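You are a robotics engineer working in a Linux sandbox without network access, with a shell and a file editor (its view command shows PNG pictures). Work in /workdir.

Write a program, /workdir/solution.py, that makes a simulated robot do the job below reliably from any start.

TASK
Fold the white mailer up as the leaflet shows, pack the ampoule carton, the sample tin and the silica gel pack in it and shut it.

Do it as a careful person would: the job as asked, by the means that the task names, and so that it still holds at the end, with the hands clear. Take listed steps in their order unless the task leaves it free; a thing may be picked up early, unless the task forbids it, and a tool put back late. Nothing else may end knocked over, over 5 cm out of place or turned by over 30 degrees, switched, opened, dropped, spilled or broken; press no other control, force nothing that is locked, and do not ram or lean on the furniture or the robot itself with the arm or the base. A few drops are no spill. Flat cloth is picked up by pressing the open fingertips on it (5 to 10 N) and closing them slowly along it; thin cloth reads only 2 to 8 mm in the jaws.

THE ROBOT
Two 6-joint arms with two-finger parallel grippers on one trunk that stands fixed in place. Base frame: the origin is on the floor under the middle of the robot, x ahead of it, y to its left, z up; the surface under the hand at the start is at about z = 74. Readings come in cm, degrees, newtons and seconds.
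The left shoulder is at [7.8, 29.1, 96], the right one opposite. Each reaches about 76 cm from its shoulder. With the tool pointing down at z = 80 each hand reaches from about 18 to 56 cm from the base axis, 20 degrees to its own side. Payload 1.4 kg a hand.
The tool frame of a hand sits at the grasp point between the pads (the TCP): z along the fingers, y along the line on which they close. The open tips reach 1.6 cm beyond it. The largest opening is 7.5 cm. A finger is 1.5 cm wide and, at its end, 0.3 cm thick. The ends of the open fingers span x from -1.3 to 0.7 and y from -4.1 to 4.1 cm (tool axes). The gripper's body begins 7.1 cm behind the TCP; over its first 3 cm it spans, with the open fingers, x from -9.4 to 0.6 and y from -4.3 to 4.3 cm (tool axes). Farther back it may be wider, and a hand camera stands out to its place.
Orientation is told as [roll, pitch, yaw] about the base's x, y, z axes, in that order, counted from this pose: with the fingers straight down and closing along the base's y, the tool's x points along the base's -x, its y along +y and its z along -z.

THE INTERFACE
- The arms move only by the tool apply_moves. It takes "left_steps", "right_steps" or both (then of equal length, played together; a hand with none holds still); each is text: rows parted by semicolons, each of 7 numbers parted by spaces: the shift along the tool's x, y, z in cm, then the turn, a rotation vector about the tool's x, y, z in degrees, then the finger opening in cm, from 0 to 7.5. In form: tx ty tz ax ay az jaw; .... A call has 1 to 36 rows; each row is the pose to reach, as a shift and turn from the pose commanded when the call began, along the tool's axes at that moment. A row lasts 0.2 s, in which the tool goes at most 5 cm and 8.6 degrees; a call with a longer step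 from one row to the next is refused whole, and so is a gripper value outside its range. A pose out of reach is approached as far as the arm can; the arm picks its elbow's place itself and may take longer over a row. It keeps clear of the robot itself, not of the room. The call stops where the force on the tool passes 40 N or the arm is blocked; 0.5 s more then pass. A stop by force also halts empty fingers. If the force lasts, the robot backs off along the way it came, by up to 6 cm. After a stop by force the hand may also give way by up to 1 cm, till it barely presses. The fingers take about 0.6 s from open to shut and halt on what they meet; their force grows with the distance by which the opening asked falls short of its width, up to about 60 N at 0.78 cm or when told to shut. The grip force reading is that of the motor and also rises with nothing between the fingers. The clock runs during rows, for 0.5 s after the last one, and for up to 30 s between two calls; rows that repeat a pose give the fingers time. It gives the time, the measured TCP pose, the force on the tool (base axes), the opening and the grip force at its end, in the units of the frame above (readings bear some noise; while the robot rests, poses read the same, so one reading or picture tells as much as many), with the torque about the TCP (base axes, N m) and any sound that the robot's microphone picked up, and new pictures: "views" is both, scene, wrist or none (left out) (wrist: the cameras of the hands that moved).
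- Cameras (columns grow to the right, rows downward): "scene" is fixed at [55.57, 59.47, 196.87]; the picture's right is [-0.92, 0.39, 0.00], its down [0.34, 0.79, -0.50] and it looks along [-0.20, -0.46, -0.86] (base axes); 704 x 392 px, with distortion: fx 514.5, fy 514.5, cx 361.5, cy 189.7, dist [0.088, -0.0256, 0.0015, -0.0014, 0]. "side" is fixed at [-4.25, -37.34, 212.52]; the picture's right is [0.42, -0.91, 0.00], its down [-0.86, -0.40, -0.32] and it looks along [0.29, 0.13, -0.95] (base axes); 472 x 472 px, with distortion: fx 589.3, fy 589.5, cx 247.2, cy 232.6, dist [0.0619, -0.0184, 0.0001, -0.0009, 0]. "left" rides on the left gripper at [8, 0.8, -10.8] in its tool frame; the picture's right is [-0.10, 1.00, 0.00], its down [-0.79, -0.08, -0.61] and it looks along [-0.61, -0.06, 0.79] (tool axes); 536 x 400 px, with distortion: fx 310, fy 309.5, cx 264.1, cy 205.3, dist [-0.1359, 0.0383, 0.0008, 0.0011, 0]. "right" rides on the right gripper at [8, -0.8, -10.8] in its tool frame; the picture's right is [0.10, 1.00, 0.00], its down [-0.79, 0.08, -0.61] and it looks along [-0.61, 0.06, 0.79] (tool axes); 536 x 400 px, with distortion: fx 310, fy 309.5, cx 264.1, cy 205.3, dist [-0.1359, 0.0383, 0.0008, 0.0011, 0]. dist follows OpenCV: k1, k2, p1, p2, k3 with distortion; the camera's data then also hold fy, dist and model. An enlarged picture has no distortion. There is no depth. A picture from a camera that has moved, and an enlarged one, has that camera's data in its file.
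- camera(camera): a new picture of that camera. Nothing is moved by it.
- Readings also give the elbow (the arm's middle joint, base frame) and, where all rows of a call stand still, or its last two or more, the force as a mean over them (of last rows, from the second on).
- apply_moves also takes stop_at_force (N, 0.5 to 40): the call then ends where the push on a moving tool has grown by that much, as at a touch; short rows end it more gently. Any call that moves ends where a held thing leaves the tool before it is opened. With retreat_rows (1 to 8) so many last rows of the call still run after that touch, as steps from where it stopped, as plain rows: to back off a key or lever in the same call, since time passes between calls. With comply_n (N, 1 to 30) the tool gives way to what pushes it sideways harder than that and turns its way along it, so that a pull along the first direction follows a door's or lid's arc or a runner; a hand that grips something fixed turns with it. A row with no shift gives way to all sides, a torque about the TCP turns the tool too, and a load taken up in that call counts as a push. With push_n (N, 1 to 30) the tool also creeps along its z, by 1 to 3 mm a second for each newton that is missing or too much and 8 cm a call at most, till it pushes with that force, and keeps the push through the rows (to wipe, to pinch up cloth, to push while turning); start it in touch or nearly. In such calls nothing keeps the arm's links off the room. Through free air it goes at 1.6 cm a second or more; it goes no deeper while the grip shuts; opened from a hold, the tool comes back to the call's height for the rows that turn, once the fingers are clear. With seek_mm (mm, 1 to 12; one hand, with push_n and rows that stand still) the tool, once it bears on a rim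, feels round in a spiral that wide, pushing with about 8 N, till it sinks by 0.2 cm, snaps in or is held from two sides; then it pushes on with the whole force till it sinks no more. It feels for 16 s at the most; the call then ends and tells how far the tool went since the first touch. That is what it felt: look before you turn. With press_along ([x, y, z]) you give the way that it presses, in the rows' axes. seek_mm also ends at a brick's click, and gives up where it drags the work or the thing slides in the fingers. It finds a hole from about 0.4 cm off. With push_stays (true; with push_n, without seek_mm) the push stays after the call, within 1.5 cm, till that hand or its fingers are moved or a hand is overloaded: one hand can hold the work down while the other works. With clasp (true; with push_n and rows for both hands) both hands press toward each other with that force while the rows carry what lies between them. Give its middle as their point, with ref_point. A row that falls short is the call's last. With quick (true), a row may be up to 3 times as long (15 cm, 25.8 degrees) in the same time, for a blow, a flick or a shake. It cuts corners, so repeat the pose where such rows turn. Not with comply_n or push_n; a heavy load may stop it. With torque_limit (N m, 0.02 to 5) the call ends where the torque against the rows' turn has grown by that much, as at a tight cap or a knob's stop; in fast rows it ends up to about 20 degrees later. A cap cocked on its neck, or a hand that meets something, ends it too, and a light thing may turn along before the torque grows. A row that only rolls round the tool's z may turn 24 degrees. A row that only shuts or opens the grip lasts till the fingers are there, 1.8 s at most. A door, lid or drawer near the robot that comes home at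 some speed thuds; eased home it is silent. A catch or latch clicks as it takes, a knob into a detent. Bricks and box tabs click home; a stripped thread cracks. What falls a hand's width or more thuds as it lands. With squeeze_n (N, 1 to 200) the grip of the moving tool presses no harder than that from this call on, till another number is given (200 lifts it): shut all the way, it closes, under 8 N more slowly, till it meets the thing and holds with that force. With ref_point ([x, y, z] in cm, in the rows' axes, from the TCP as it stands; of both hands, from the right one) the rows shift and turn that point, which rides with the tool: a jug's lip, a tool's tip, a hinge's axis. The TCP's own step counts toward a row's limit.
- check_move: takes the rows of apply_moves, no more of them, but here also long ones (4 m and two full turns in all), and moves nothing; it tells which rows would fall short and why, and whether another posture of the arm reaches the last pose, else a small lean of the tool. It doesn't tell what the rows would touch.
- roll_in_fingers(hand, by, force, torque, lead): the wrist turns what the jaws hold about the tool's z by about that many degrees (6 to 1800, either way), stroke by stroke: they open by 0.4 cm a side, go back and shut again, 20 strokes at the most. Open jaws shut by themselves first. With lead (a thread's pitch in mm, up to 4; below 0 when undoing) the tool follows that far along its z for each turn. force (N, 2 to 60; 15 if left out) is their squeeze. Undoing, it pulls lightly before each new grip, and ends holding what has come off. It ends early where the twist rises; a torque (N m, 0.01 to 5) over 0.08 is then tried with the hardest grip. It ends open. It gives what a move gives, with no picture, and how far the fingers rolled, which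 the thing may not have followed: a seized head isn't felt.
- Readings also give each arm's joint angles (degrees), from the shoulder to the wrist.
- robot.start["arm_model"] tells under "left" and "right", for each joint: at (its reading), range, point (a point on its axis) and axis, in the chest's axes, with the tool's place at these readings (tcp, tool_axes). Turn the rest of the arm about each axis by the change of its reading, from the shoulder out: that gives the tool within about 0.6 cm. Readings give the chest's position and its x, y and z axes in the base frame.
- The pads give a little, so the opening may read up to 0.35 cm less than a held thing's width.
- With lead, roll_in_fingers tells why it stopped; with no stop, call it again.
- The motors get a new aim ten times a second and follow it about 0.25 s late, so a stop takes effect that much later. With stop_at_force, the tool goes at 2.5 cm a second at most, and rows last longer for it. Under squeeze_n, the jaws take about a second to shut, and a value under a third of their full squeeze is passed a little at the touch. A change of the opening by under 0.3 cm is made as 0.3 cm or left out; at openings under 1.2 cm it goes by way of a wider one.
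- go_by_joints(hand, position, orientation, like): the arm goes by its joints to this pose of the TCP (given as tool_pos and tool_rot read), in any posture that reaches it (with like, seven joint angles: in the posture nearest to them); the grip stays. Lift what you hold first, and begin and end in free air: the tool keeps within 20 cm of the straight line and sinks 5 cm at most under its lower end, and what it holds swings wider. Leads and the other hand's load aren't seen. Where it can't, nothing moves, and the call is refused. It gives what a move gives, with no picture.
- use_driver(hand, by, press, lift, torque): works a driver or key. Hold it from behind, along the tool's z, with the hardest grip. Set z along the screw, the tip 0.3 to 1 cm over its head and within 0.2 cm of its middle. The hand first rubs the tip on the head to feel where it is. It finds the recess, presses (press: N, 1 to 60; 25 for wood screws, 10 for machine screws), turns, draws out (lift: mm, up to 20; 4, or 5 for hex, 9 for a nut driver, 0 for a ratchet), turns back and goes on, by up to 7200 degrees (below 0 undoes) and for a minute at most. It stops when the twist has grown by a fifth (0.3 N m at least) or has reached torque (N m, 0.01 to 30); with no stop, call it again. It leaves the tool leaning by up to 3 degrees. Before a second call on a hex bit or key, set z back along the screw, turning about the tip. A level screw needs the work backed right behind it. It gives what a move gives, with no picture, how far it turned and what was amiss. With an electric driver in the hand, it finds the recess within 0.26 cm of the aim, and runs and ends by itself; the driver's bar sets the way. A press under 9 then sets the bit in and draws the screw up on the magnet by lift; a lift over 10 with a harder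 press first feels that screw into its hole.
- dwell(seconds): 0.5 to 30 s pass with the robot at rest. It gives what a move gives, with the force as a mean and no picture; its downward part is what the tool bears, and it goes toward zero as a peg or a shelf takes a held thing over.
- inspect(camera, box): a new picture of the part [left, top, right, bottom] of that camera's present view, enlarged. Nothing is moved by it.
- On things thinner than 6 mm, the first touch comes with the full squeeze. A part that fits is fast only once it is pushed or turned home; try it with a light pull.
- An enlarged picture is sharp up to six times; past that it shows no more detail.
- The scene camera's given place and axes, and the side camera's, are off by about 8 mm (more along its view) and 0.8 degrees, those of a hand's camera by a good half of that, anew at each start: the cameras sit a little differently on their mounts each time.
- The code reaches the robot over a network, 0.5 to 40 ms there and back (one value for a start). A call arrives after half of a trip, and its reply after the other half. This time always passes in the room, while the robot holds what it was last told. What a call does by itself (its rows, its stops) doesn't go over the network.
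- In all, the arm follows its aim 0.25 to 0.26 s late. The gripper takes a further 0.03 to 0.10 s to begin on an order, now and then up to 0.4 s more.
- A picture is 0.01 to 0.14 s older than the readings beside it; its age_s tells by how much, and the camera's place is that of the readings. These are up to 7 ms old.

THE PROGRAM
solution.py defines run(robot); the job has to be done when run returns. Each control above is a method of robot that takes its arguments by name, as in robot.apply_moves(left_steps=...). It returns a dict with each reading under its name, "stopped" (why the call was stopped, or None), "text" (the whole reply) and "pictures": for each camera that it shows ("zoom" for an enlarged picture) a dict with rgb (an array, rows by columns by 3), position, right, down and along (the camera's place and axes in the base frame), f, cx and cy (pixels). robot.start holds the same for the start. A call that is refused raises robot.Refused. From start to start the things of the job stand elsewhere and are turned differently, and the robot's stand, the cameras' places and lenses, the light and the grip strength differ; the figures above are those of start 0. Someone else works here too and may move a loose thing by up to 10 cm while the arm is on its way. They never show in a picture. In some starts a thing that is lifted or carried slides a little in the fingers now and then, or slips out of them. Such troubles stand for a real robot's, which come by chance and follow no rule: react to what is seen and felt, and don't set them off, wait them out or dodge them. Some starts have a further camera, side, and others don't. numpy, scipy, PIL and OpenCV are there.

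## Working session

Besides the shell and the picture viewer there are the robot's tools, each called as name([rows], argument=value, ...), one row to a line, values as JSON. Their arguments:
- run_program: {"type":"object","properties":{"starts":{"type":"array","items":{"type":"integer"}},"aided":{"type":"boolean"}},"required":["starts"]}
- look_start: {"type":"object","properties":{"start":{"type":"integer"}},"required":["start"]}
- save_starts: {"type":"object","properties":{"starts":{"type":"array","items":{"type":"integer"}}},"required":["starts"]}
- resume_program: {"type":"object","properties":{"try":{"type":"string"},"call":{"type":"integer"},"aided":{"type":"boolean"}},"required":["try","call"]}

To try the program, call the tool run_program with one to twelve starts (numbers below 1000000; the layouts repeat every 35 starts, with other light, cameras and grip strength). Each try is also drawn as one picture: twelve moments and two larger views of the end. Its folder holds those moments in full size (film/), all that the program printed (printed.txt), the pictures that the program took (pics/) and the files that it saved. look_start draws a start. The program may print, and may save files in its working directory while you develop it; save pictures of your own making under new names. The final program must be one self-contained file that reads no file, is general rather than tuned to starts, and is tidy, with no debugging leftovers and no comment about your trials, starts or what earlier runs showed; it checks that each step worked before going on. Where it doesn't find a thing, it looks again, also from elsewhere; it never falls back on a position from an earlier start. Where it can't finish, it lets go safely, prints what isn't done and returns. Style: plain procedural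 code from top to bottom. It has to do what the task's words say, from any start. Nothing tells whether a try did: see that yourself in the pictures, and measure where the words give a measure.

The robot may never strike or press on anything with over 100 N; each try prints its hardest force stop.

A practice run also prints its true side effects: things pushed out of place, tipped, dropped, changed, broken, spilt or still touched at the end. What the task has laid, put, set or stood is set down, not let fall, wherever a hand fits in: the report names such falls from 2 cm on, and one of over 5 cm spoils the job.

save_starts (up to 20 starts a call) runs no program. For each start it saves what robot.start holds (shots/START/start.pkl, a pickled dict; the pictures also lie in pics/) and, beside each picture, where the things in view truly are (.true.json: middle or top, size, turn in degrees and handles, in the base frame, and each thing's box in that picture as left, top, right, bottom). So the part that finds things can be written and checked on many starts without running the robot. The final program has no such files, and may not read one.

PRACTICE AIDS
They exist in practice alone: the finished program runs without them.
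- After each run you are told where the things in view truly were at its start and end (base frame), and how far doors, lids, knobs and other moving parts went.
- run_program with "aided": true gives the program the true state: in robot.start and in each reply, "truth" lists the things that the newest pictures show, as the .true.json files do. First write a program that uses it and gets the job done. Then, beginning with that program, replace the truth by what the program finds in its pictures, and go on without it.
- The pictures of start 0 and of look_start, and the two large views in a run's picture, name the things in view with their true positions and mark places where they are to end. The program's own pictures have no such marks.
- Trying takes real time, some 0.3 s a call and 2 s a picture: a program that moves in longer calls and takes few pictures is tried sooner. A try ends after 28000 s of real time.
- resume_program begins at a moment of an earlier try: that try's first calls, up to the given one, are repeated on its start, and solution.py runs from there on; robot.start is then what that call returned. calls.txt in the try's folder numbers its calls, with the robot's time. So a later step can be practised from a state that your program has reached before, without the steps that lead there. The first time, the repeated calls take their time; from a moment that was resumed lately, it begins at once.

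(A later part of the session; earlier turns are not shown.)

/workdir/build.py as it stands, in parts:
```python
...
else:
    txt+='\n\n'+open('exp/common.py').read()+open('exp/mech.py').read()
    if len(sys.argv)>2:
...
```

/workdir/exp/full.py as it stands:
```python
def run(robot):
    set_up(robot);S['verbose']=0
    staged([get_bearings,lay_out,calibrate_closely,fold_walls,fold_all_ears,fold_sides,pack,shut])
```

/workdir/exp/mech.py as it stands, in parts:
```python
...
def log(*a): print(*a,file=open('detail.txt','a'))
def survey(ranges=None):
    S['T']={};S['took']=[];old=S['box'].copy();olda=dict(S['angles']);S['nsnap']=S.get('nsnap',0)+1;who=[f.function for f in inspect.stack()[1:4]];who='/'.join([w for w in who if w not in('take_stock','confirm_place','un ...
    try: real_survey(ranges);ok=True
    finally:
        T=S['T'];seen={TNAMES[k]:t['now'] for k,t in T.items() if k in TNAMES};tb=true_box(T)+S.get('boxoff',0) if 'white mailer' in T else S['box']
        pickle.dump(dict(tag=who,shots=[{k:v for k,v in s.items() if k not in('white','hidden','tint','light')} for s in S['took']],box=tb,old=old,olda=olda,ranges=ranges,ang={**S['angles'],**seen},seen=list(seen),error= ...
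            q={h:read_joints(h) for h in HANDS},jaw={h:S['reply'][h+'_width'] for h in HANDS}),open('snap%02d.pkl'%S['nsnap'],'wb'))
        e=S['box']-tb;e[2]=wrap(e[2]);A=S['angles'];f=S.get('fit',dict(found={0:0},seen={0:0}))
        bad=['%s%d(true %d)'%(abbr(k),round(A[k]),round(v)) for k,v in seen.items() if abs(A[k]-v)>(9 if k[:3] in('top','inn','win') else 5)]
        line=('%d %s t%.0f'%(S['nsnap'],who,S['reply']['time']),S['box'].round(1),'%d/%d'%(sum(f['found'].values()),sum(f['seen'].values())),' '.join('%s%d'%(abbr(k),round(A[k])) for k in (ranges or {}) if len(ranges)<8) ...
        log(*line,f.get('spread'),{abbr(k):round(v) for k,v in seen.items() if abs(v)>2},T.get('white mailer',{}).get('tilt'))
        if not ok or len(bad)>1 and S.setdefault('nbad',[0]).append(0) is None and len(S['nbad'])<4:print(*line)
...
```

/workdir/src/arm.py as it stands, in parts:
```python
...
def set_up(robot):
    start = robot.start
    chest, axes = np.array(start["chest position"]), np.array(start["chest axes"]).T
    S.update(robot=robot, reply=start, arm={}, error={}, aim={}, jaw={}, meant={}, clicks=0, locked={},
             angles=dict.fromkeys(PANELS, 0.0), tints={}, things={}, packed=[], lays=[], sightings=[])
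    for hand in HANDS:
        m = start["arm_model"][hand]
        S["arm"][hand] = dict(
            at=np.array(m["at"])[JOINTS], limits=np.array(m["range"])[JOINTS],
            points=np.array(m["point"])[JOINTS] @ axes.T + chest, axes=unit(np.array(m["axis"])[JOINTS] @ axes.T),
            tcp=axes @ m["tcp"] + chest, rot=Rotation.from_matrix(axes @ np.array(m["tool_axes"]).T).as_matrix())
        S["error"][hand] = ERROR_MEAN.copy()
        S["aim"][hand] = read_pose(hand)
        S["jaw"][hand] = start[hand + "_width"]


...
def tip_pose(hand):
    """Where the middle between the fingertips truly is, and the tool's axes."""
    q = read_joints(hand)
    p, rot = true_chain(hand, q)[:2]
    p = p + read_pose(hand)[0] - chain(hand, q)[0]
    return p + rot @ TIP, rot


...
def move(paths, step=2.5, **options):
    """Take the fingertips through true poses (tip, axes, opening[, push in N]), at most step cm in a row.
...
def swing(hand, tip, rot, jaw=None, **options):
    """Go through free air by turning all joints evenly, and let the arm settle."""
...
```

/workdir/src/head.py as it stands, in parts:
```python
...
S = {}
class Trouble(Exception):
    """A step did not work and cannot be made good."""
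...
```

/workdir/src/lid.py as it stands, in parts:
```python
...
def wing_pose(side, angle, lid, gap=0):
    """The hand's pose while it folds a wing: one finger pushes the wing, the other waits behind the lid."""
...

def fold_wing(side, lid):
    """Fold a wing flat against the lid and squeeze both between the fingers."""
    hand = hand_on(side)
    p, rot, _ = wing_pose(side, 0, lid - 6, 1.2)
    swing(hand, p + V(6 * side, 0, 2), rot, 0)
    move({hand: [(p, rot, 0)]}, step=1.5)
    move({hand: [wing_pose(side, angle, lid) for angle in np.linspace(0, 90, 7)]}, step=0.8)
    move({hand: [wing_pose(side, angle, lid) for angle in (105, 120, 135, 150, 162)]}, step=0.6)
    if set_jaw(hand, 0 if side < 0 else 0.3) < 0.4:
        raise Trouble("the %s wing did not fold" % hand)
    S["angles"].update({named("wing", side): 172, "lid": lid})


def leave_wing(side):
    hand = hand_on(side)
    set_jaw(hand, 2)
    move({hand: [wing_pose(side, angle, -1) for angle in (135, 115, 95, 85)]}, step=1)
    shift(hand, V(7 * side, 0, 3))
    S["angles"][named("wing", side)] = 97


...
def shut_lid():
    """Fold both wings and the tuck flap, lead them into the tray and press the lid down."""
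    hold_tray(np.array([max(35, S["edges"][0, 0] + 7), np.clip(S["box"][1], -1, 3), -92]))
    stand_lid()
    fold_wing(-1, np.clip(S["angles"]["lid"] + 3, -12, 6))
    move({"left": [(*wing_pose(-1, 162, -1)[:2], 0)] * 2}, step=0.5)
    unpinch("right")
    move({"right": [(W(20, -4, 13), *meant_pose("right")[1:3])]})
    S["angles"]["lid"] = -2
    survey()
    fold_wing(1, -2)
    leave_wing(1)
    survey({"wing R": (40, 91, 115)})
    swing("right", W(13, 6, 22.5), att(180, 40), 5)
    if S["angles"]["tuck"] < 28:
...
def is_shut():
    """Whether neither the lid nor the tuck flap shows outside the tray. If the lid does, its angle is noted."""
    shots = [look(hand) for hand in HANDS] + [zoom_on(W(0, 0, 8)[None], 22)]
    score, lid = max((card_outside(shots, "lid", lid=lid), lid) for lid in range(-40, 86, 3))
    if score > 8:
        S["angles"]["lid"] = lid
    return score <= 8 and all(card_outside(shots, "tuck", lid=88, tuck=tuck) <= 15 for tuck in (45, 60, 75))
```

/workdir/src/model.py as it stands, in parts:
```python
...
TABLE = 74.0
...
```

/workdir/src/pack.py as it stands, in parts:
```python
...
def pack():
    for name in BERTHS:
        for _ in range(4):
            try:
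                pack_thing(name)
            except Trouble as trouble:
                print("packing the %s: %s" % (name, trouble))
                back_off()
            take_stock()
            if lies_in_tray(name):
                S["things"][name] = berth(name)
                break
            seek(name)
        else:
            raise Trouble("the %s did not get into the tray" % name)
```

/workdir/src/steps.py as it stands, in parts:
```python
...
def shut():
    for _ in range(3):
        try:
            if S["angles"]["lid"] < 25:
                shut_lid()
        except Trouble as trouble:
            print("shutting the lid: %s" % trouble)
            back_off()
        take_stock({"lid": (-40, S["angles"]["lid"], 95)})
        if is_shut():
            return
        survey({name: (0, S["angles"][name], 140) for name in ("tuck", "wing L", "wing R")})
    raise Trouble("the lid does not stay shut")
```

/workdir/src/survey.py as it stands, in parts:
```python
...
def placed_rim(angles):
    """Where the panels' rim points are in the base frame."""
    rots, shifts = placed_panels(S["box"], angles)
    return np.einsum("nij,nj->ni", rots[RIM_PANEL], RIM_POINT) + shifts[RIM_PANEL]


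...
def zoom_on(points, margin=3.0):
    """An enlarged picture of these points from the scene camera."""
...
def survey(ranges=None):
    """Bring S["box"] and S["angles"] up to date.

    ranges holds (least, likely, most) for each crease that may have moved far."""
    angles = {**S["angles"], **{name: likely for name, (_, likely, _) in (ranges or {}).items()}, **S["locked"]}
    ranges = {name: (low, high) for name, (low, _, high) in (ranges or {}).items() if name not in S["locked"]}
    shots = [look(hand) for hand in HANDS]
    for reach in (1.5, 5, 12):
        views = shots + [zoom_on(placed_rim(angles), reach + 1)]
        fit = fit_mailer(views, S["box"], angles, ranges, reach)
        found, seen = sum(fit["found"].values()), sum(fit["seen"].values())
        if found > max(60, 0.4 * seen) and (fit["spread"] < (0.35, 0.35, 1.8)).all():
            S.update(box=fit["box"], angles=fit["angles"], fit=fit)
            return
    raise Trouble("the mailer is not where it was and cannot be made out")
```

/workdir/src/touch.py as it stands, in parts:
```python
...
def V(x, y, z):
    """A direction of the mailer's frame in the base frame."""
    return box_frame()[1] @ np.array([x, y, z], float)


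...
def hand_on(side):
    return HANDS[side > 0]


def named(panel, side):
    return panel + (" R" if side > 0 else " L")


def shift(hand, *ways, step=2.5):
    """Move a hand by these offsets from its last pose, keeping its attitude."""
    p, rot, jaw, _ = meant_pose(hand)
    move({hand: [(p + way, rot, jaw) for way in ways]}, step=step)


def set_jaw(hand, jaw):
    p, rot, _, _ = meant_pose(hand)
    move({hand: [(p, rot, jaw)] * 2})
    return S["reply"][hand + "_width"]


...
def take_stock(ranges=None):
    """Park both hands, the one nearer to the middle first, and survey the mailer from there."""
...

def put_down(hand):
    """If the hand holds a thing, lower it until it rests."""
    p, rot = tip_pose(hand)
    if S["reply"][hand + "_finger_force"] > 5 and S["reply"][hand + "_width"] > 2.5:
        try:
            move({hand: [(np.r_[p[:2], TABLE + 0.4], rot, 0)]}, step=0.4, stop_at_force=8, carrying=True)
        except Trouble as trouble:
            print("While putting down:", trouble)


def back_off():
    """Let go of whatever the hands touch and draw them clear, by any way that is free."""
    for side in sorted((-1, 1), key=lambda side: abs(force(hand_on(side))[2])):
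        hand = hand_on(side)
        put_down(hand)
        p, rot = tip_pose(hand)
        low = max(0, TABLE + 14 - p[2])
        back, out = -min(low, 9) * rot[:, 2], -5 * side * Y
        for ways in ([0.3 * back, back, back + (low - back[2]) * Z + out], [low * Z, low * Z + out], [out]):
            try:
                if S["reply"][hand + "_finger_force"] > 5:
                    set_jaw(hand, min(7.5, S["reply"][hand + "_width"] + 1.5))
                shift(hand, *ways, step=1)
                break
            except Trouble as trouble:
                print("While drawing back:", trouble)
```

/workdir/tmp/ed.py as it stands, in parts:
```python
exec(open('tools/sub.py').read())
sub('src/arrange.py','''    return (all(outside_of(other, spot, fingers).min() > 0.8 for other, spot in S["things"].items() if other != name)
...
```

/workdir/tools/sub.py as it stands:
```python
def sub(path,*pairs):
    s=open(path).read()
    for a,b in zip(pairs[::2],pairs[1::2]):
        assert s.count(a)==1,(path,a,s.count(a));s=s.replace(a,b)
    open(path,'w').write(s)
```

```bash
cd /workdir && cat > tmp/e.py <<'E'
exec(open('tools/sub.py').read())
sub('src/lid.py','''    hand = hand_on(side)
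    p, rot, _ = wing_pose(side, 0, lid - 6, 1.2)
    swing(hand, p + V(6 * side, 0, 2), rot, 0)
    move({hand: [(p, rot, 0)]}, step=1.5)
    move({hand: [wing_pose(side, angle, lid) for angle in np.linspace(0, 90, 7)]}, step=0.8)
    move({hand: [wing_pose(side, angle, lid) for angle in (105, 120, 135, 150, 162)]}, step=0.6)
    if set_jaw(hand, 0 if side < 0 else 0.3) < 0.4:
        raise Trouble("the %s wing did not fold" % hand)
    S["angles"].update({named("wing", side): 172, "lid": lid})
''','''    hand, wing = hand_on(side), named("wing", side)
    for _ in range(3):
        p, rot, _ = wing_pose(side, 0, lid - 6, 1.2)
        swing(hand, p + V(6 * side, 0, 2), rot, 0)
        move({hand: [(p, rot, 0)]}, step=1.5)
        move({hand: [wing_pose(side, angle, lid) for angle in np.linspace(0, 90, 7)]}, step=0.8)
        move({hand: [wing_pose(side, angle, lid) for angle in (105, 120, 135, 150, 162)]}, step=0.6)
        if clamp(hand) > 0.45:
            S["angles"].update({wing: 172, "lid": lid})
            return
        set_jaw(hand, 3)
        shift(hand, V(10 * side, 0, 3))
        survey({wing: (0, S["angles"][wing], 120)})
    raise Trouble("the %s wing did not fold" % hand)
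''','''    move({"left": [(*wing_pose(-1, 162, -1)[:2], 0)] * 2}, step=0.5)
''','''    move({"left": [(*wing_pose(-1, 162, -1)[:2], S["jaw"]["left"])] * 2}, step=0.5)
''','''def fold_wing(side, lid):''','''def clamp(hand):
    """Shut the jaws hard. On card that yields they may settle for a light grip; they are then told again."""
    for jaw in (0, 0.35, 1.5, 0.35):
        width = set_jaw(hand, jaw)
        if width < 0.45 or S["reply"][hand + "_finger_force"] > 30:
            break
    return width


def fold_wing(side, lid):''')
sub('src/survey.py','''    for reach in (1.5, 5, 12):
        views = shots + [zoom_on(placed_rim(angles), reach + 1)]
        fit = fit_mailer(views, S["box"], angles, ranges, reach)
''','''    for reach, turns in ((1.5, [0]), (5, [0]), (12, [0, 35, -35, 70, -70])):
        views = shots + [zoom_on(placed_rim(angles), reach + 1)]
        fit = max((fit_mailer(views, S["box"] + (0, 0, turned), angles, ranges, reach) for turned in turns),
                  key=lambda fit: sum(fit["found"].values()))
''','''S.update(box=fit["box"], angles=fit["angles"], fit=fit)''','''S.update(box=fit["box"], angles=fit["angles"])''')
sub('src/touch.py','''        put_down(hand)
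        p, rot = tip_pose(hand)
''','''        put_down(hand)
        if S["angles"][named("wing", side)] > 160:
            attempt(lambda: leave_wing(side))
        p, rot = tip_pose(hand)
''','''            try:
                if S["reply"][hand + "_finger_force"] > 5:
                    set_jaw(hand, min(7.5, S["reply"][hand + "_width"] + 1.5))
                shift(hand, *ways, step=1)
                break
            except Trouble as trouble:
                print("While drawing back:", trouble)
''','''            if S["reply"][hand + "_finger_force"] > 5:
                attempt(lambda: set_jaw(hand, min(7.5, S["reply"][hand + "_width"] + 1.5)))
            if attempt(lambda: shift(hand, *ways, step=1)):
                break
''','''        try:
            move({hand: [(np.r_[p[:2], TABLE + 0.4], rot, 0)]}, step=0.4, stop_at_force=8, carrying=True)
        except Trouble as trouble:
            print("While putting down:", trouble)
''','''        attempt(lambda: move({hand: [(np.r_[p[:2], TABLE + 0.4], rot, 0)]}, step=0.4, stop_at_force=8, carrying=True))
''','''def put_down(hand):''','''def attempt(action):
    """Whether an action went through without trouble."""
    try:
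        action()
    except (Trouble, S["robot"].Refused) as trouble:
        print("While letting go:", trouble)
        return False
    return True


def put_down(hand):''')
sub('src/steps.py','''        except Trouble as trouble:
            print("shutting the lid: %s" % trouble)
            back_off()
        take_stock({"lid": (-40, S["angles"]["lid"], 95)})
        if is_shut():
            return
        survey({name: (0, S["angles"][name], 140) for name in ("tuck", "wing L", "wing R")})
''','''            take_stock({"lid": (-40, S["angles"]["lid"], 95)})
            if is_shut():
                return
        except Trouble as trouble:
            print("shutting the lid: %s" % trouble)
            back_off()
        take_stock({"lid": (-40, S["angles"]["lid"], 95),
                    **{name: (0, min(S["angles"][name], 100), 140) for name in ("tuck", "wing L", "wing R")}})
''')
sub('src/arm.py','things={}, packed=[], ','things={}, ')
sub('exp/mech.py','''def survey(ranges=None):
    S['T']={}''','''real_fit=fit_mailer
def fit_mailer(*a,**k):
    f=real_fit(*a,**k)
    if 'fit' not in S or S.get('fitn')!=S.get('nsnap') or sum(f['found'].values())>sum(S['fit']['found'].values()):S['fit']=f
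    S['fitn']=S.get('nsnap');return f
def survey(ranges=None):
    S['T']={}''')
E
python3 tmp/e.py; grep -n '"packed"\|"fit"' src/*.py; python3 build.py exp/full.py; cat src/arrange.py src/pack.py
```

```text
# ---------------------------------------------------------------- getting to know the place
# Poses from which the left hand looks over the table: fingertips, [roll, pitch, yaw] and opening.
VIEWS = [((27, 28, 100), (0, 10, 0), 7.5), ((36, 30, 100), (0, -18, 5), 0), ((34, 17, 97), (5, -12, -35), 7.5),
         ((38, 20, 92), (22, -5, -75), 7.5), ((30, 22, 96), (-10, 0, 20), 0), ((38, 12, 99), (0, -15, -20), 0)]


def go_to_view(side, number, jaw=None):
    tip, rpy, opening = VIEWS[number]
    swing(hand_on(side), np.multiply(tip, (1, -side, 1)), from_rpy(np.multiply(rpy, (-side, 1, -side))),
          opening if jaw is None else jaw)


def look_around(views):
    """Pictures from the scene camera with the hands out of its way, and from each hand at these views."""
    for side in (-1, 1):
        go_to_view(side, 0)
    S["scene"] = look("scene")
    shots = [S["scene"]]
    for side in (-1, 1):
        for number in views:
            go_to_view(side, number)
            shots.append(look(hand_on(side)))
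        go_to_view(side, 0)
    return shots


def add_sightings(shots, places):
    """Calibrate anew with the shots that show the flat blank near these places. Gives how many of them each camera took."""
    S["lays"].append(S["box"].copy())
    sighted = [shot for shot, place in zip(shots, places) if sight_blank(shot, place)]
    for shot in sighted:
        if shot.get("jaw", 0) > 7:
            shot["tips"] = fingertips_in(shot)
    S["sightings"] += sighted
    calibrate()
    return [sum(shot["name"] == name and shot["misfit"] < 3 for shot in sighted) for name in CAMERAS]


def get_bearings():
    """Learn the table's colour, find the blank, calibrate on it, map the table and find the things to pack."""
    shots = []
    for views in ((0, 1, 2, 3), (4, 5, 2, 3)):
        new = look_around(views)
        shots += new
        for name in CAMERAS:
            S["tints"][name] = np.median([table_tone(shot)[0] for shot in shots if shot["name"] == name])
        S["box"] = find_blank([prepare(shot) for shot in new])
        if min(add_sightings(new, map(seeming_place, new)) - np.array([2, 2, 1])) >= 0:
            map_table([prepare(shot) for shot in shots])
            if all([find_thing(name, new) for name in THINGS]):
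                return
    raise Trouble("the mailer and the three things to pack were not all found")


def calibrate_closely():
    """Look at the flat blank from nearby, with the wrists turned in many ways."""
    shots = []
    for side in (-1, 1):
        go_to_view(-side, 0)
        for roll, pitch, yaw, z in ((0, 0, -30, 88), (20, -10, -70, 82), (-20, -30, -40, 80), (-10, 15, -80, 84),
                                    (10, 10, 10, 81), (15, -25, 20, 84)):
            rot = from_rpy([-side * roll, pitch, -side * yaw])
            gaze, eye = rot @ (-0.35, 0, 0.93), rot @ (8, 0, -12.4)
            tip = W(0, 0, 0) - eye - gaze * (TABLE - z - eye[2]) / gaze[2]
            tip[0] = max(tip[0], 26)
            if is_free(hand_on(side), tip, rot, 7.5):
                swing(hand_on(side), tip, rot, 7.5)
                shots.append(look(hand_on(side)))
    go_to_view(1, 0)
    shots.append(look("scene"))
    if min(add_sightings(shots, [S["box"]] * len(shots))[:2]) < 2:
        raise Trouble("the blank could not be made out from nearby")
    take_stock()


def posture(hand, tip, rot):
    """Like solve, but from the arm's usual posture."""
    way = tip - S["arm"][hand]["points"][0]
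    bearing, heading = np.degrees(np.arctan2((way[1], -rot[1, 0]), (way[0], -rot[0, 0])))
    return solve(hand, tip, rot, np.array([-bearing, 40, 80, 40, 90, np.clip(wrap(heading - bearing), -100, 100)]))


def is_free(hand, tip, rot, jaw):
    """Whether a hand reaches this pose and keeps off the robot's shelf, what stands on the table and the mailer's walls."""
    q, miss = posture(hand, tip, rot)
    balls = arm_balls(hand, q, jaw)
    x, _, z, radius = balls.T
    rim = placed_rim(S["angles"])
    to_card = np.linalg.norm(rim[rim[:, 2] > TABLE + 4, None] - balls[:, :3], axis=2).min(0, initial=99)
    return miss < 0.05 and not (((x - radius < 15.3) & (z - radius < 86)) | (to_card < radius + 0.3)
                                | ((value_at(S["room"], balls) < radius + 0.5) & (z - radius < TABLE + 27))).any()


def robot_allows(hand, tip, rot):
    pose = chain(hand, posture(hand, tip, rot)[0])[:2]
    return "robot's body" not in S["robot"].check_move(**as_steps(hand, [(*pose, 7.5)]))["text"]


# ---------------------------------------------------------------- picking up and setting down
def hand_for(name):
    return "right" if name == "gel pack" else "left"


def grip_pose(place, heading, lean, bank=0, floor=0):
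    """The fingertips' pose on a thing that lies at place, floor cm above the table."""
    rot = turn(Z, heading) @ turn(X, bank) @ turn(Y, -lean) @ DOWN
    return np.r_[place[:2], TABLE + floor + 0.95 + 0.007 * abs(lean) + 0.04 * abs(bank)] + 0.6 * rot[:, 2], rot


def can_grip(name, place, *attitude):
    tip, rot = grip_pose(place, *attitude)
    fingers = tip + np.outer((-3.6, -2.6, 2.6, 3.6), rot[:, 1])
    return (all(outside_of(other, spot, fingers).min() > 0.8 for other, spot in S["things"].items() if other != name)
            and all(is_free(hand_for(name), tip - back * rot[:, 2], rot, 7.5) for back in (0, 7))
            and robot_allows(hand_for(name), tip - 0.8 * X, rot))


def choose_grip(name):
    """The handiest grip on a thing: by how much the hand is turned from its long side, its lean and its bank."""
    place = S["things"][name]
    way = place[:2] - S["arm"][hand_for(name)]["points"][0, :2]
    askew = place[2] - np.degrees(np.arctan2(way[1], way[0]))
    turns = {"carton": (0, 180), "gel pack": (90, 270), "tin": range(0, 360, 20)}[name]
    grips = [(wrap(askew + turned), turned, lean, bank) for turned in turns
             for lean in range(-15, 41, 5) for bank in (0, 9, -9) if abs(wrap(askew + turned)) < 125]
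    for _, turned, lean, bank in sorted(grips, key=lambda grip: abs(grip[0]) / 3 + abs(grip[2] - 16) + 4 * abs(grip[3])):
        if can_grip(name, place, place[2] + turned, lean, bank):
            return turned, lean, bank
    return None


def seek(name):
    """Find a thing that is not where it was."""
    for views in ((0, 1), (2, 4, 5)):
        if find_thing(name, look_around(views)):
            return
    raise Trouble("the %s is nowhere to be seen" % name)


def crowded(name):
    """The table's cells where there is no room for this thing because of others, of what stands about or of the edge."""
    others = [outside_of(other, place, CELLS) < 2.5 for other, place in S["things"].items() if other != name]
    return np.any([*others, S["room"] < 3, ~on_table(CELLS, 0.3)], 0)


def stretch_over(cells, corners):
    """How many cm of a way lead over the marked cells."""
    return sum(value_at(cells, np.linspace(a, b, 20)).mean() * np.linalg.norm((b - a)[:2]) for a, b in zip(corners, corners[1:]))


def coax(name):
    """Press the shut fingers on a thing that cannot be gripped where it lies, and slide it to where there is more room."""
    hand, place = hand_for(name), S["things"][name][:2]
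    rim = placed_rim(S["angles"])[::3, :2]
    taken = crowded(name) | (CELLS[..., 0] < 21) | (np.linalg.norm(CELLS[:, :, None] - rim, axis=3).min(2) < 4)
    goals = place + np.array([4.5 * turn(Z, way)[:2, 0] for way in range(0, 360, 20)])
    reach = np.linalg.norm(goals - S["arm"][hand]["points"][0, :2], axis=1)
    goal = goals[(np.minimum(value_at(distance_to(taken), goals), 6) - value_at(distance_to(~taken), goals)
                  - 0.3 * (np.abs(reach - 37) - 10).clip(0)).argmax()]
    for lean in (10, 20, 0, 30, -10, 40, 50):
        for heading in (0, -30, 30, -60, 60):
            rot = grip_pose(place, heading, lean)[1]
            start, end = at_height(np.array([place, goal]), THICK)
            if all(is_free(hand, tip, rot, 0) and robot_allows(hand, tip - 0.8 * X, rot) for tip in (start, end)):
                swing(hand, start + 7 * Z, rot, 0)
                move({hand: [(start + Z, rot, 0)]}, step=1.5)
                move({hand: [(start, rot, 0), (start, rot, 0, -7 * Z), (end, rot, 0, -7 * Z)]}, step=0.4)
                shift(hand, 0 * Z, 7 * Z, step=1.5)
                return seek(name)
    raise Trouble("the %s lies out of reach" % name)


def pick_up(name):
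    """Look at a thing from close by, grip it and lift it a little. Gives the grip."""
    hand = hand_for(name)
    for _ in range(8):
        grip = choose_grip(name)
        if grip is None:
            coax(name)
            continue
        before, width = S["things"][name], THINGS[name][grip[0] % 180 == 0]
        tip, rot = grip_pose(before, before[2] + grip[0], *grip[1:])
        swing(hand, tip - 7 * rot[:, 2], rot, 7.5)
        if not find_thing(name, [look(hand)]):
            seek(name)
            continue
        place = S["things"][name]
        place[2] = before[2] + wrap(2 * (place[2] - before[2])) / 2
        if np.abs((place - before) / (1.5, 1.5, 8)).max() > 1:
            continue
        tip, rot = grip_pose(place, place[2] + grip[0], *grip[1:])
        move({hand: [(tip - 2.5 * rot[:, 2], rot, 7.5)]}, step=1.5)
        move({hand: [(tip, rot, 7.5)]}, step=0.5, stop_at_force=15)
        if tip_pose(hand)[0][2] < tip[2] + 0.6:
            move({hand: [(tip, rot, 0)] * 2}, squeeze_n=25)
            if abs(S["reply"][hand + "_width"] - width + 0.1) < 0.45 and S["reply"][hand + "_finger_force"] > 10:
                return grip
        let_go(hand, 7.5)
    raise Trouble("the %s could not be gripped" % name)


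def let_go(hand, jaw):
    p, rot = meant_pose(hand)[:2]
    move({hand: [(p, rot, jaw)] * 3}, squeeze_n=200)
    shift(hand, -2.5 * rot[:, 2], -8 * rot[:, 2], step=1.2)


def carry(name, path, step=1.5, **options):
    """Take the held thing through poses (tip, axes)."""
    hand = hand_for(name)
    move({hand: [(tip, rot, 0) for tip, rot in path]}, step=step, carrying=True, **options)
    if S["reply"][hand + "_width"] < 2.5:
        raise Trouble("the %s slipped out of the fingers" % name)


def set_down(name, tip, rot):
    hand = hand_for(name)
    carry(name, [(tip + 0.6 * Z, rot), (tip - 0.1 * Z, rot)], 0.35, stop_at_force=10)
    let_go(hand, S["reply"][hand + "_width"] + 0.9)


def in_easy_reach(hand, spots):
    return spots[(np.abs(np.linalg.norm(spots - S["arm"][hand]["points"][0, :2], axis=1) - 37) < 13) & (spots[:, 0] > 28)]


def put_at(name, spots, taken):
    """Put a thing at the first of these spots that suits the grip, carrying it over bare table where that can be done."""
    hand = hand_for(name)
    turned, lean, _ = pick_up(name)
    spot = next((spot for spot in spots[:60] if can_grip(name, spot, 0, lean)), None)
    if spot is None:
        raise Trouble("there is no room for the %s" % name)
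    (start, first), (tip, rot) = meant_pose(hand)[:2], grip_pose(spot, 0, lean)
    middle = (start + tip)[:2] / 2
    corner = min([middle, *in_easy_reach(hand, patch_of(middle, 10, 2).reshape(-1, 2))],
                 key=lambda corner: stretch_over(taken + 0.25, [start[:2], corner, tip[:2]]))
    halfway = from_vector(to_vector(rot @ first.T) / 2) @ first
    carry(name, [(start + 3.5 * Z, first), (np.r_[corner, tip[2] + 3.5], halfway), (tip + 3.5 * Z, rot)])
    set_down(name, tip, rot)
    S["things"][name] = np.r_[spot, -turned]
    find_thing(name, [look(hand)])


def move_aside(name, unwanted):
    """Put a thing at the spot where it is least in the way, unless it would gain little by that."""
    shape = outside_of(name, (0, 0, 90 * (name == "gel pack")), patch_of((0, 0), 4, CELL)) < 0.3
    taken = drawn(blank_mask(S["box"][2], 1.5), S["box"]) | crowded(name)
    home = (37, -35 if name == "gel pack" else 35)
    cost = (maximum_filter(unwanted + 99 * taken + 0.4 * ~on_table(CELLS, 2), footprint=shape)
            + 0.03 * np.linalg.norm(CELLS - home, axis=2))
    now = unwanted[outside_of(name, S["things"][name], CELLS) < 0.3].max()
    better = np.nonzero(cost[::2, ::2] < now - 1)
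    spots = CELLS[::2, ::2][better][np.argsort(cost[::2, ::2][better])]
    spots = in_easy_reach(hand_for(name), spots)
    if not len(spots):
        return False
    try:
        put_at(name, spots, taken)
    except Trouble as trouble:
        print("moving the %s aside: %s" % (name, trouble))
        back_off()
        seek(name)
    return True


# ---------------------------------------------------------------- sliding the blank to where it can be folded
def rim_of_blank(places):
    """Points round the flat blank, for places of any shape (..., 3)."""
    a, rim = np.radians(places[..., 2:]), OUTLINE[::4]
    return np.stack([places[..., :1] + np.cos(a) * rim[:, 0] - np.sin(a) * rim[:, 1],
                     places[..., 1:2] + np.sin(a) * rim[:, 0] + np.cos(a) * rim[:, 1]], -1)


def work_place():
    """Where both hands reach all creases, the front wall lies on the table and there is room on both sides."""
    places = np.array([(max(38.3, S["edges"][0, 0] + 10.3), y, -85.5) for y in np.arange(-4, 7.1, 0.5)])
    room = np.minimum(*(value_at(S["room"], rim_of_blank(places + drift)).min(1) for drift in (0, (0.3, -0.5, -6))))
    cost = 0.1 * np.abs(places[:, 1]) + (3 - room).clip(0) + 0.5 * (40 + places[:, 1] - S["edges"][1, 1]).clip(0)
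    return places[cost.argmin()]


def plan_slide(goal):
    """Places that lead the blank to goal, clear of what stands about, on the table and, if it can, clear of the things."""
    places = goal + np.moveaxis(np.mgrid[-10:21, -28:24, 0:360:6], 0, -1)
    rim = rim_of_blank(places)
    danger = 20 * (3.5 - np.minimum(S["room"], CELLS[..., 0] - 9).clip(0, 3.5)) ** 2
    for name, place in S["things"].items():
        danger += 2 * (outside_of(name, place, CELLS) < 2.5)
    middle = rim[..., 0].mean(-1)
    cost = 1 + value_at(danger, rim).max(-1) + 5 * (S["edges"][0, 0] + 9 - middle).clip(0) + 0.2 * (middle - 46).clip(0)
    steps = [step for step in np.mgrid[-1:2, -1:2, -1:2].reshape(3, -1).T if step.any()]
    cost[[0, -1]] = cost[:, [0, -1]] = np.inf
    left = np.full(cost.shape, np.inf)
    left[10, 28, 0] = 0
    for _ in range(70):
        for step in steps:
            left = np.minimum(left, np.roll(left, -step, (0, 1, 2)) + cost * np.linalg.norm(step * (1, 1, 1.5)))
    cell = np.round((S["box"] - places[0, 0, 0]) / (1, 1, 6)).astype(int)
    cell = np.r_[np.clip(cell[:2], 1, np.array(cost.shape[:2]) - 2), cell[2] % 60]
    path = [places[tuple(cell)]]
    while left[tuple(cell)] > 0:
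        cell = min(((cell + step) % cost.shape for step in steps), key=lambda near: left[tuple(near)])
        path.append(places[tuple(cell)])
    return path


def slide(change):
    """Press on the blank with both shut hands and slide it by change = (x, y, turn). The pads creep, so they go farther."""
    middle, twist = W(0, 0, CARD), 1.8 * change[2] + np.clip(2 * change[2], -2, 2)

    def pose(centre, side, part):
        way = np.r_[change[:2], 0] + (turn(Z, change[2]) - np.eye(3)) @ (centre - middle)
        way *= 1.4 + 0.5 / max(np.linalg.norm(way), 0.5)
        tip = centre + part * way - turn(Z, twist * (part - 0.5)) @ Y * side * 10.5
        return tip, from_rpy([0, -np.interp(tip[0], [28, 36, 45, 54], [-2, 12, 14, 30]), 20 * side]), 0

    def fit_to_press(centre):
        tips = np.array([[pose(centre, side, part)[0] for side in (-1, 1)] for part in (0, 1)])
        slid = (box_frame(S["box"] + change)[0] - tips[1]) @ -box_frame(S["box"] + change)[1]
        on_card = all((panel_at(point + patch_of((0, 0), 1.6, 0.8)) >= 0).mean() > 0.75 for point in (*B(tips[0])[:, :2], *slid[:, :2]))
        return on_card and on_table(tips[..., :2], 1.5).all() and all(
            is_free(hand_on(side), *pose(centre, side, part)) for side in (-1, 1) for part in (0, 1))

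    centres = at_height(patch_of(middle, 16, 1), CARD).reshape(-1, 3)
    centres = centres[np.argsort(np.linalg.norm((centres - middle) * 0.4, axis=1) + np.linalg.norm(centres[:, :2] - (38, 0), axis=1))]
    centre = next(filter(fit_to_press, centres), None)
    if centre is None:
        raise Trouble("the hands find no hold on the blank")

    def both(*stations, **options):
        move({hand_on(side): [(pose(centre, side, part)[0] + up * Z, *pose(centre, side, part)[1:]) for part, up in stations]
              for side in (-1, 1)}, **options)

    both((0, 6), (0, 1.2))
    both((0, -0.1), step=0.3)
    both(*[(part, -0.1) for part in np.r_[0, 0, np.linspace(0, 1, 5), 1, 1]], step=0.7, push_n=4,
         press_along=(S["aim"]["left"][1].T @ -Z).tolist())
    both((1, 7))
    for hand in HANDS:
        take_up_aim(hand)
    S["box"] = S["box"] + change
    S["box"][2] = wrap(S["box"][2])


def make_room(goal):
    """Slide the blank to goal, and put the things aside that would be in the way."""
    sliding = False
    reserved = distance_to(np.any([drawn(blank_mask(goal[2] - drift), goal + (drift / 10, 0, 0)) for drift in (0, 8, 16)], 0))
    for _ in range(40):
        path = plan_slide(goal)
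        changes = [np.r_[place[:2] - S["box"][:2], wrap(place[2] - S["box"][2])] for place in path]
        count = next((i for i, change in enumerate(changes) if i > 1 and np.abs(change / (4.5, 4.5, 20)).max() > 1), len(path))
        swept = [drawn(blank_mask(place[2]), place) for place in path]
        unwanted = (6 - reserved).clip(0) + sum((2.5 - distance_to(np.any(part, 0))).clip(0) for part in (swept, swept[:count]))
        if any(move_aside(name, unwanted) for name in THINGS):
            sliding = False
            for side in (-1, 1):
                go_to_view(side, 0)
        elif np.abs(changes[-1] / (0.6, 1, 3)).max() < 1:
            return
        else:
            if not sliding:
                for side in (-1, 1):
                    swing(hand_on(side), (33, -14 * side, 88), from_rpy([0, -12, 20 * side]), 0)
            sliding = True
            slide(changes[count - 1])
            survey()
    raise Trouble("the blank did not come to its place")


def lay_out():
    S["work"] = work_place()
    make_room(S["work"])
# ---------------------------------------------------------------- packing
# For each thing, in the order of packing: how far right of the tray's middle it comes down and ends,
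# the hand's heading there, and the least and the most that the hand may lean.
BERTHS = {"carton": (0.9, 0.9, 90, 12, 28), "tin": (-5.1, -3.7, 0, 0, 20), "gel pack": (5.9, 4.9, 180, 0, 15)}


def berth(name):
    return np.r_[W(BERTHS[name][1], 0.35, 0)[:2], S["box"][2] + 90]


def way_to_tray(name, side, end):
    """Poses that lead a held thing low over the table and round the lid to the pose end beside the tray."""
    hand, (tip, rot) = hand_on(side), meant_pose(hand_on(side))[:2]
    start, ways = (tip + 3.5 * Z, rot), []
    for out in (3, 7, 11, 0):
        beside = end[0] + V(out * side, 0, 0)
        abreast = start[0] + V(B(beside)[0] - B(start[0])[0], 0, 0)
        for corners in ([], [(abreast, rot)]):
            ways.append([start, *corners, (beside, att(90, 15)), (beside, end[1]), end])

    def blocked(way):
        return sum(not is_free(hand, a[0] + t * (b[0] - a[0]), from_vector(t * to_vector(b[1] @ a[1].T)) @ a[1], 5)
                   for a, b in zip(way[:-2], way[1:]) for t in (0.25, 0.5, 0.75, 1))

    taken = crowded(name)
    ways.sort(key=lambda way: stretch_over(taken, [tip for tip, _ in way[:-1]]) // 3)
    return next((way for way in ways if not blocked(way)), None) or min(ways, key=blocked)


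def pack_thing(name):
    """Carry a thing low over the table, lift it over the wall, lower it beside its neighbour and close up."""
    entry, x, heading, least, most = BERTHS[name]
    hand = hand_for(name)
    side = 1 if hand == "right" else -1
    bring(38.5, -90, 2)
    for other in (-side, side):
        go_to_view(other, 0)
    _, lean, _ = pick_up(name)

    def at(across, up):
        tilt = np.clip(lean, least, most)
        tip, rot = grip_pose(berth(name), S["box"][2] + heading, tilt, 0, CARD + 0.02 * abs(tilt - lean))
        return tip + V(across - x, 0, up), rot

    carry(name, way_to_tray(name, side, at(19 * side, 3.5)))
    confirm_place()
    carry(name, [at(16 * side, 8), at(entry, 8)])
    survey()
    carry(name, [at(entry, 8), at(entry, 3)])
    carry(name, [at(entry, 1)], 0.5, stop_at_force=10)
    set_down(name, *at(x, 0))


def lies_in_tray(name):
    """Whether the camera across the tray sees print at a thing's berth, where the card is plain."""
    shot, place = look("left" if hand_for(name) == "right" else "right"), berth(name)
    cells = patch_of(place, 5, 0.1)
    shade = np.log(6 + from_above(shot, shot["rgb"].min(2).astype(np.float32), at_height(cells, CARD + THICK)))
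    detail = np.abs(cv2.GaussianBlur(shade, (0, 0), 1.2) - cv2.GaussianBlur(shade, (0, 0), 3))
    return np.percentile(np.nan_to_num(detail[outside_of(name, place, cells) < -0.8]), 60) > 0.02


def pack():
    for name in BERTHS:
        for _ in range(4):
            try:
                pack_thing(name)
            except Trouble as trouble:
                print("packing the %s: %s" % (name, trouble))
                back_off()
            take_stock()
            if lies_in_tray(name):
                S["things"][name] = berth(name)
                break
            seek(name)
        else:
            raise Trouble("the %s did not get into the tray" % name)
```

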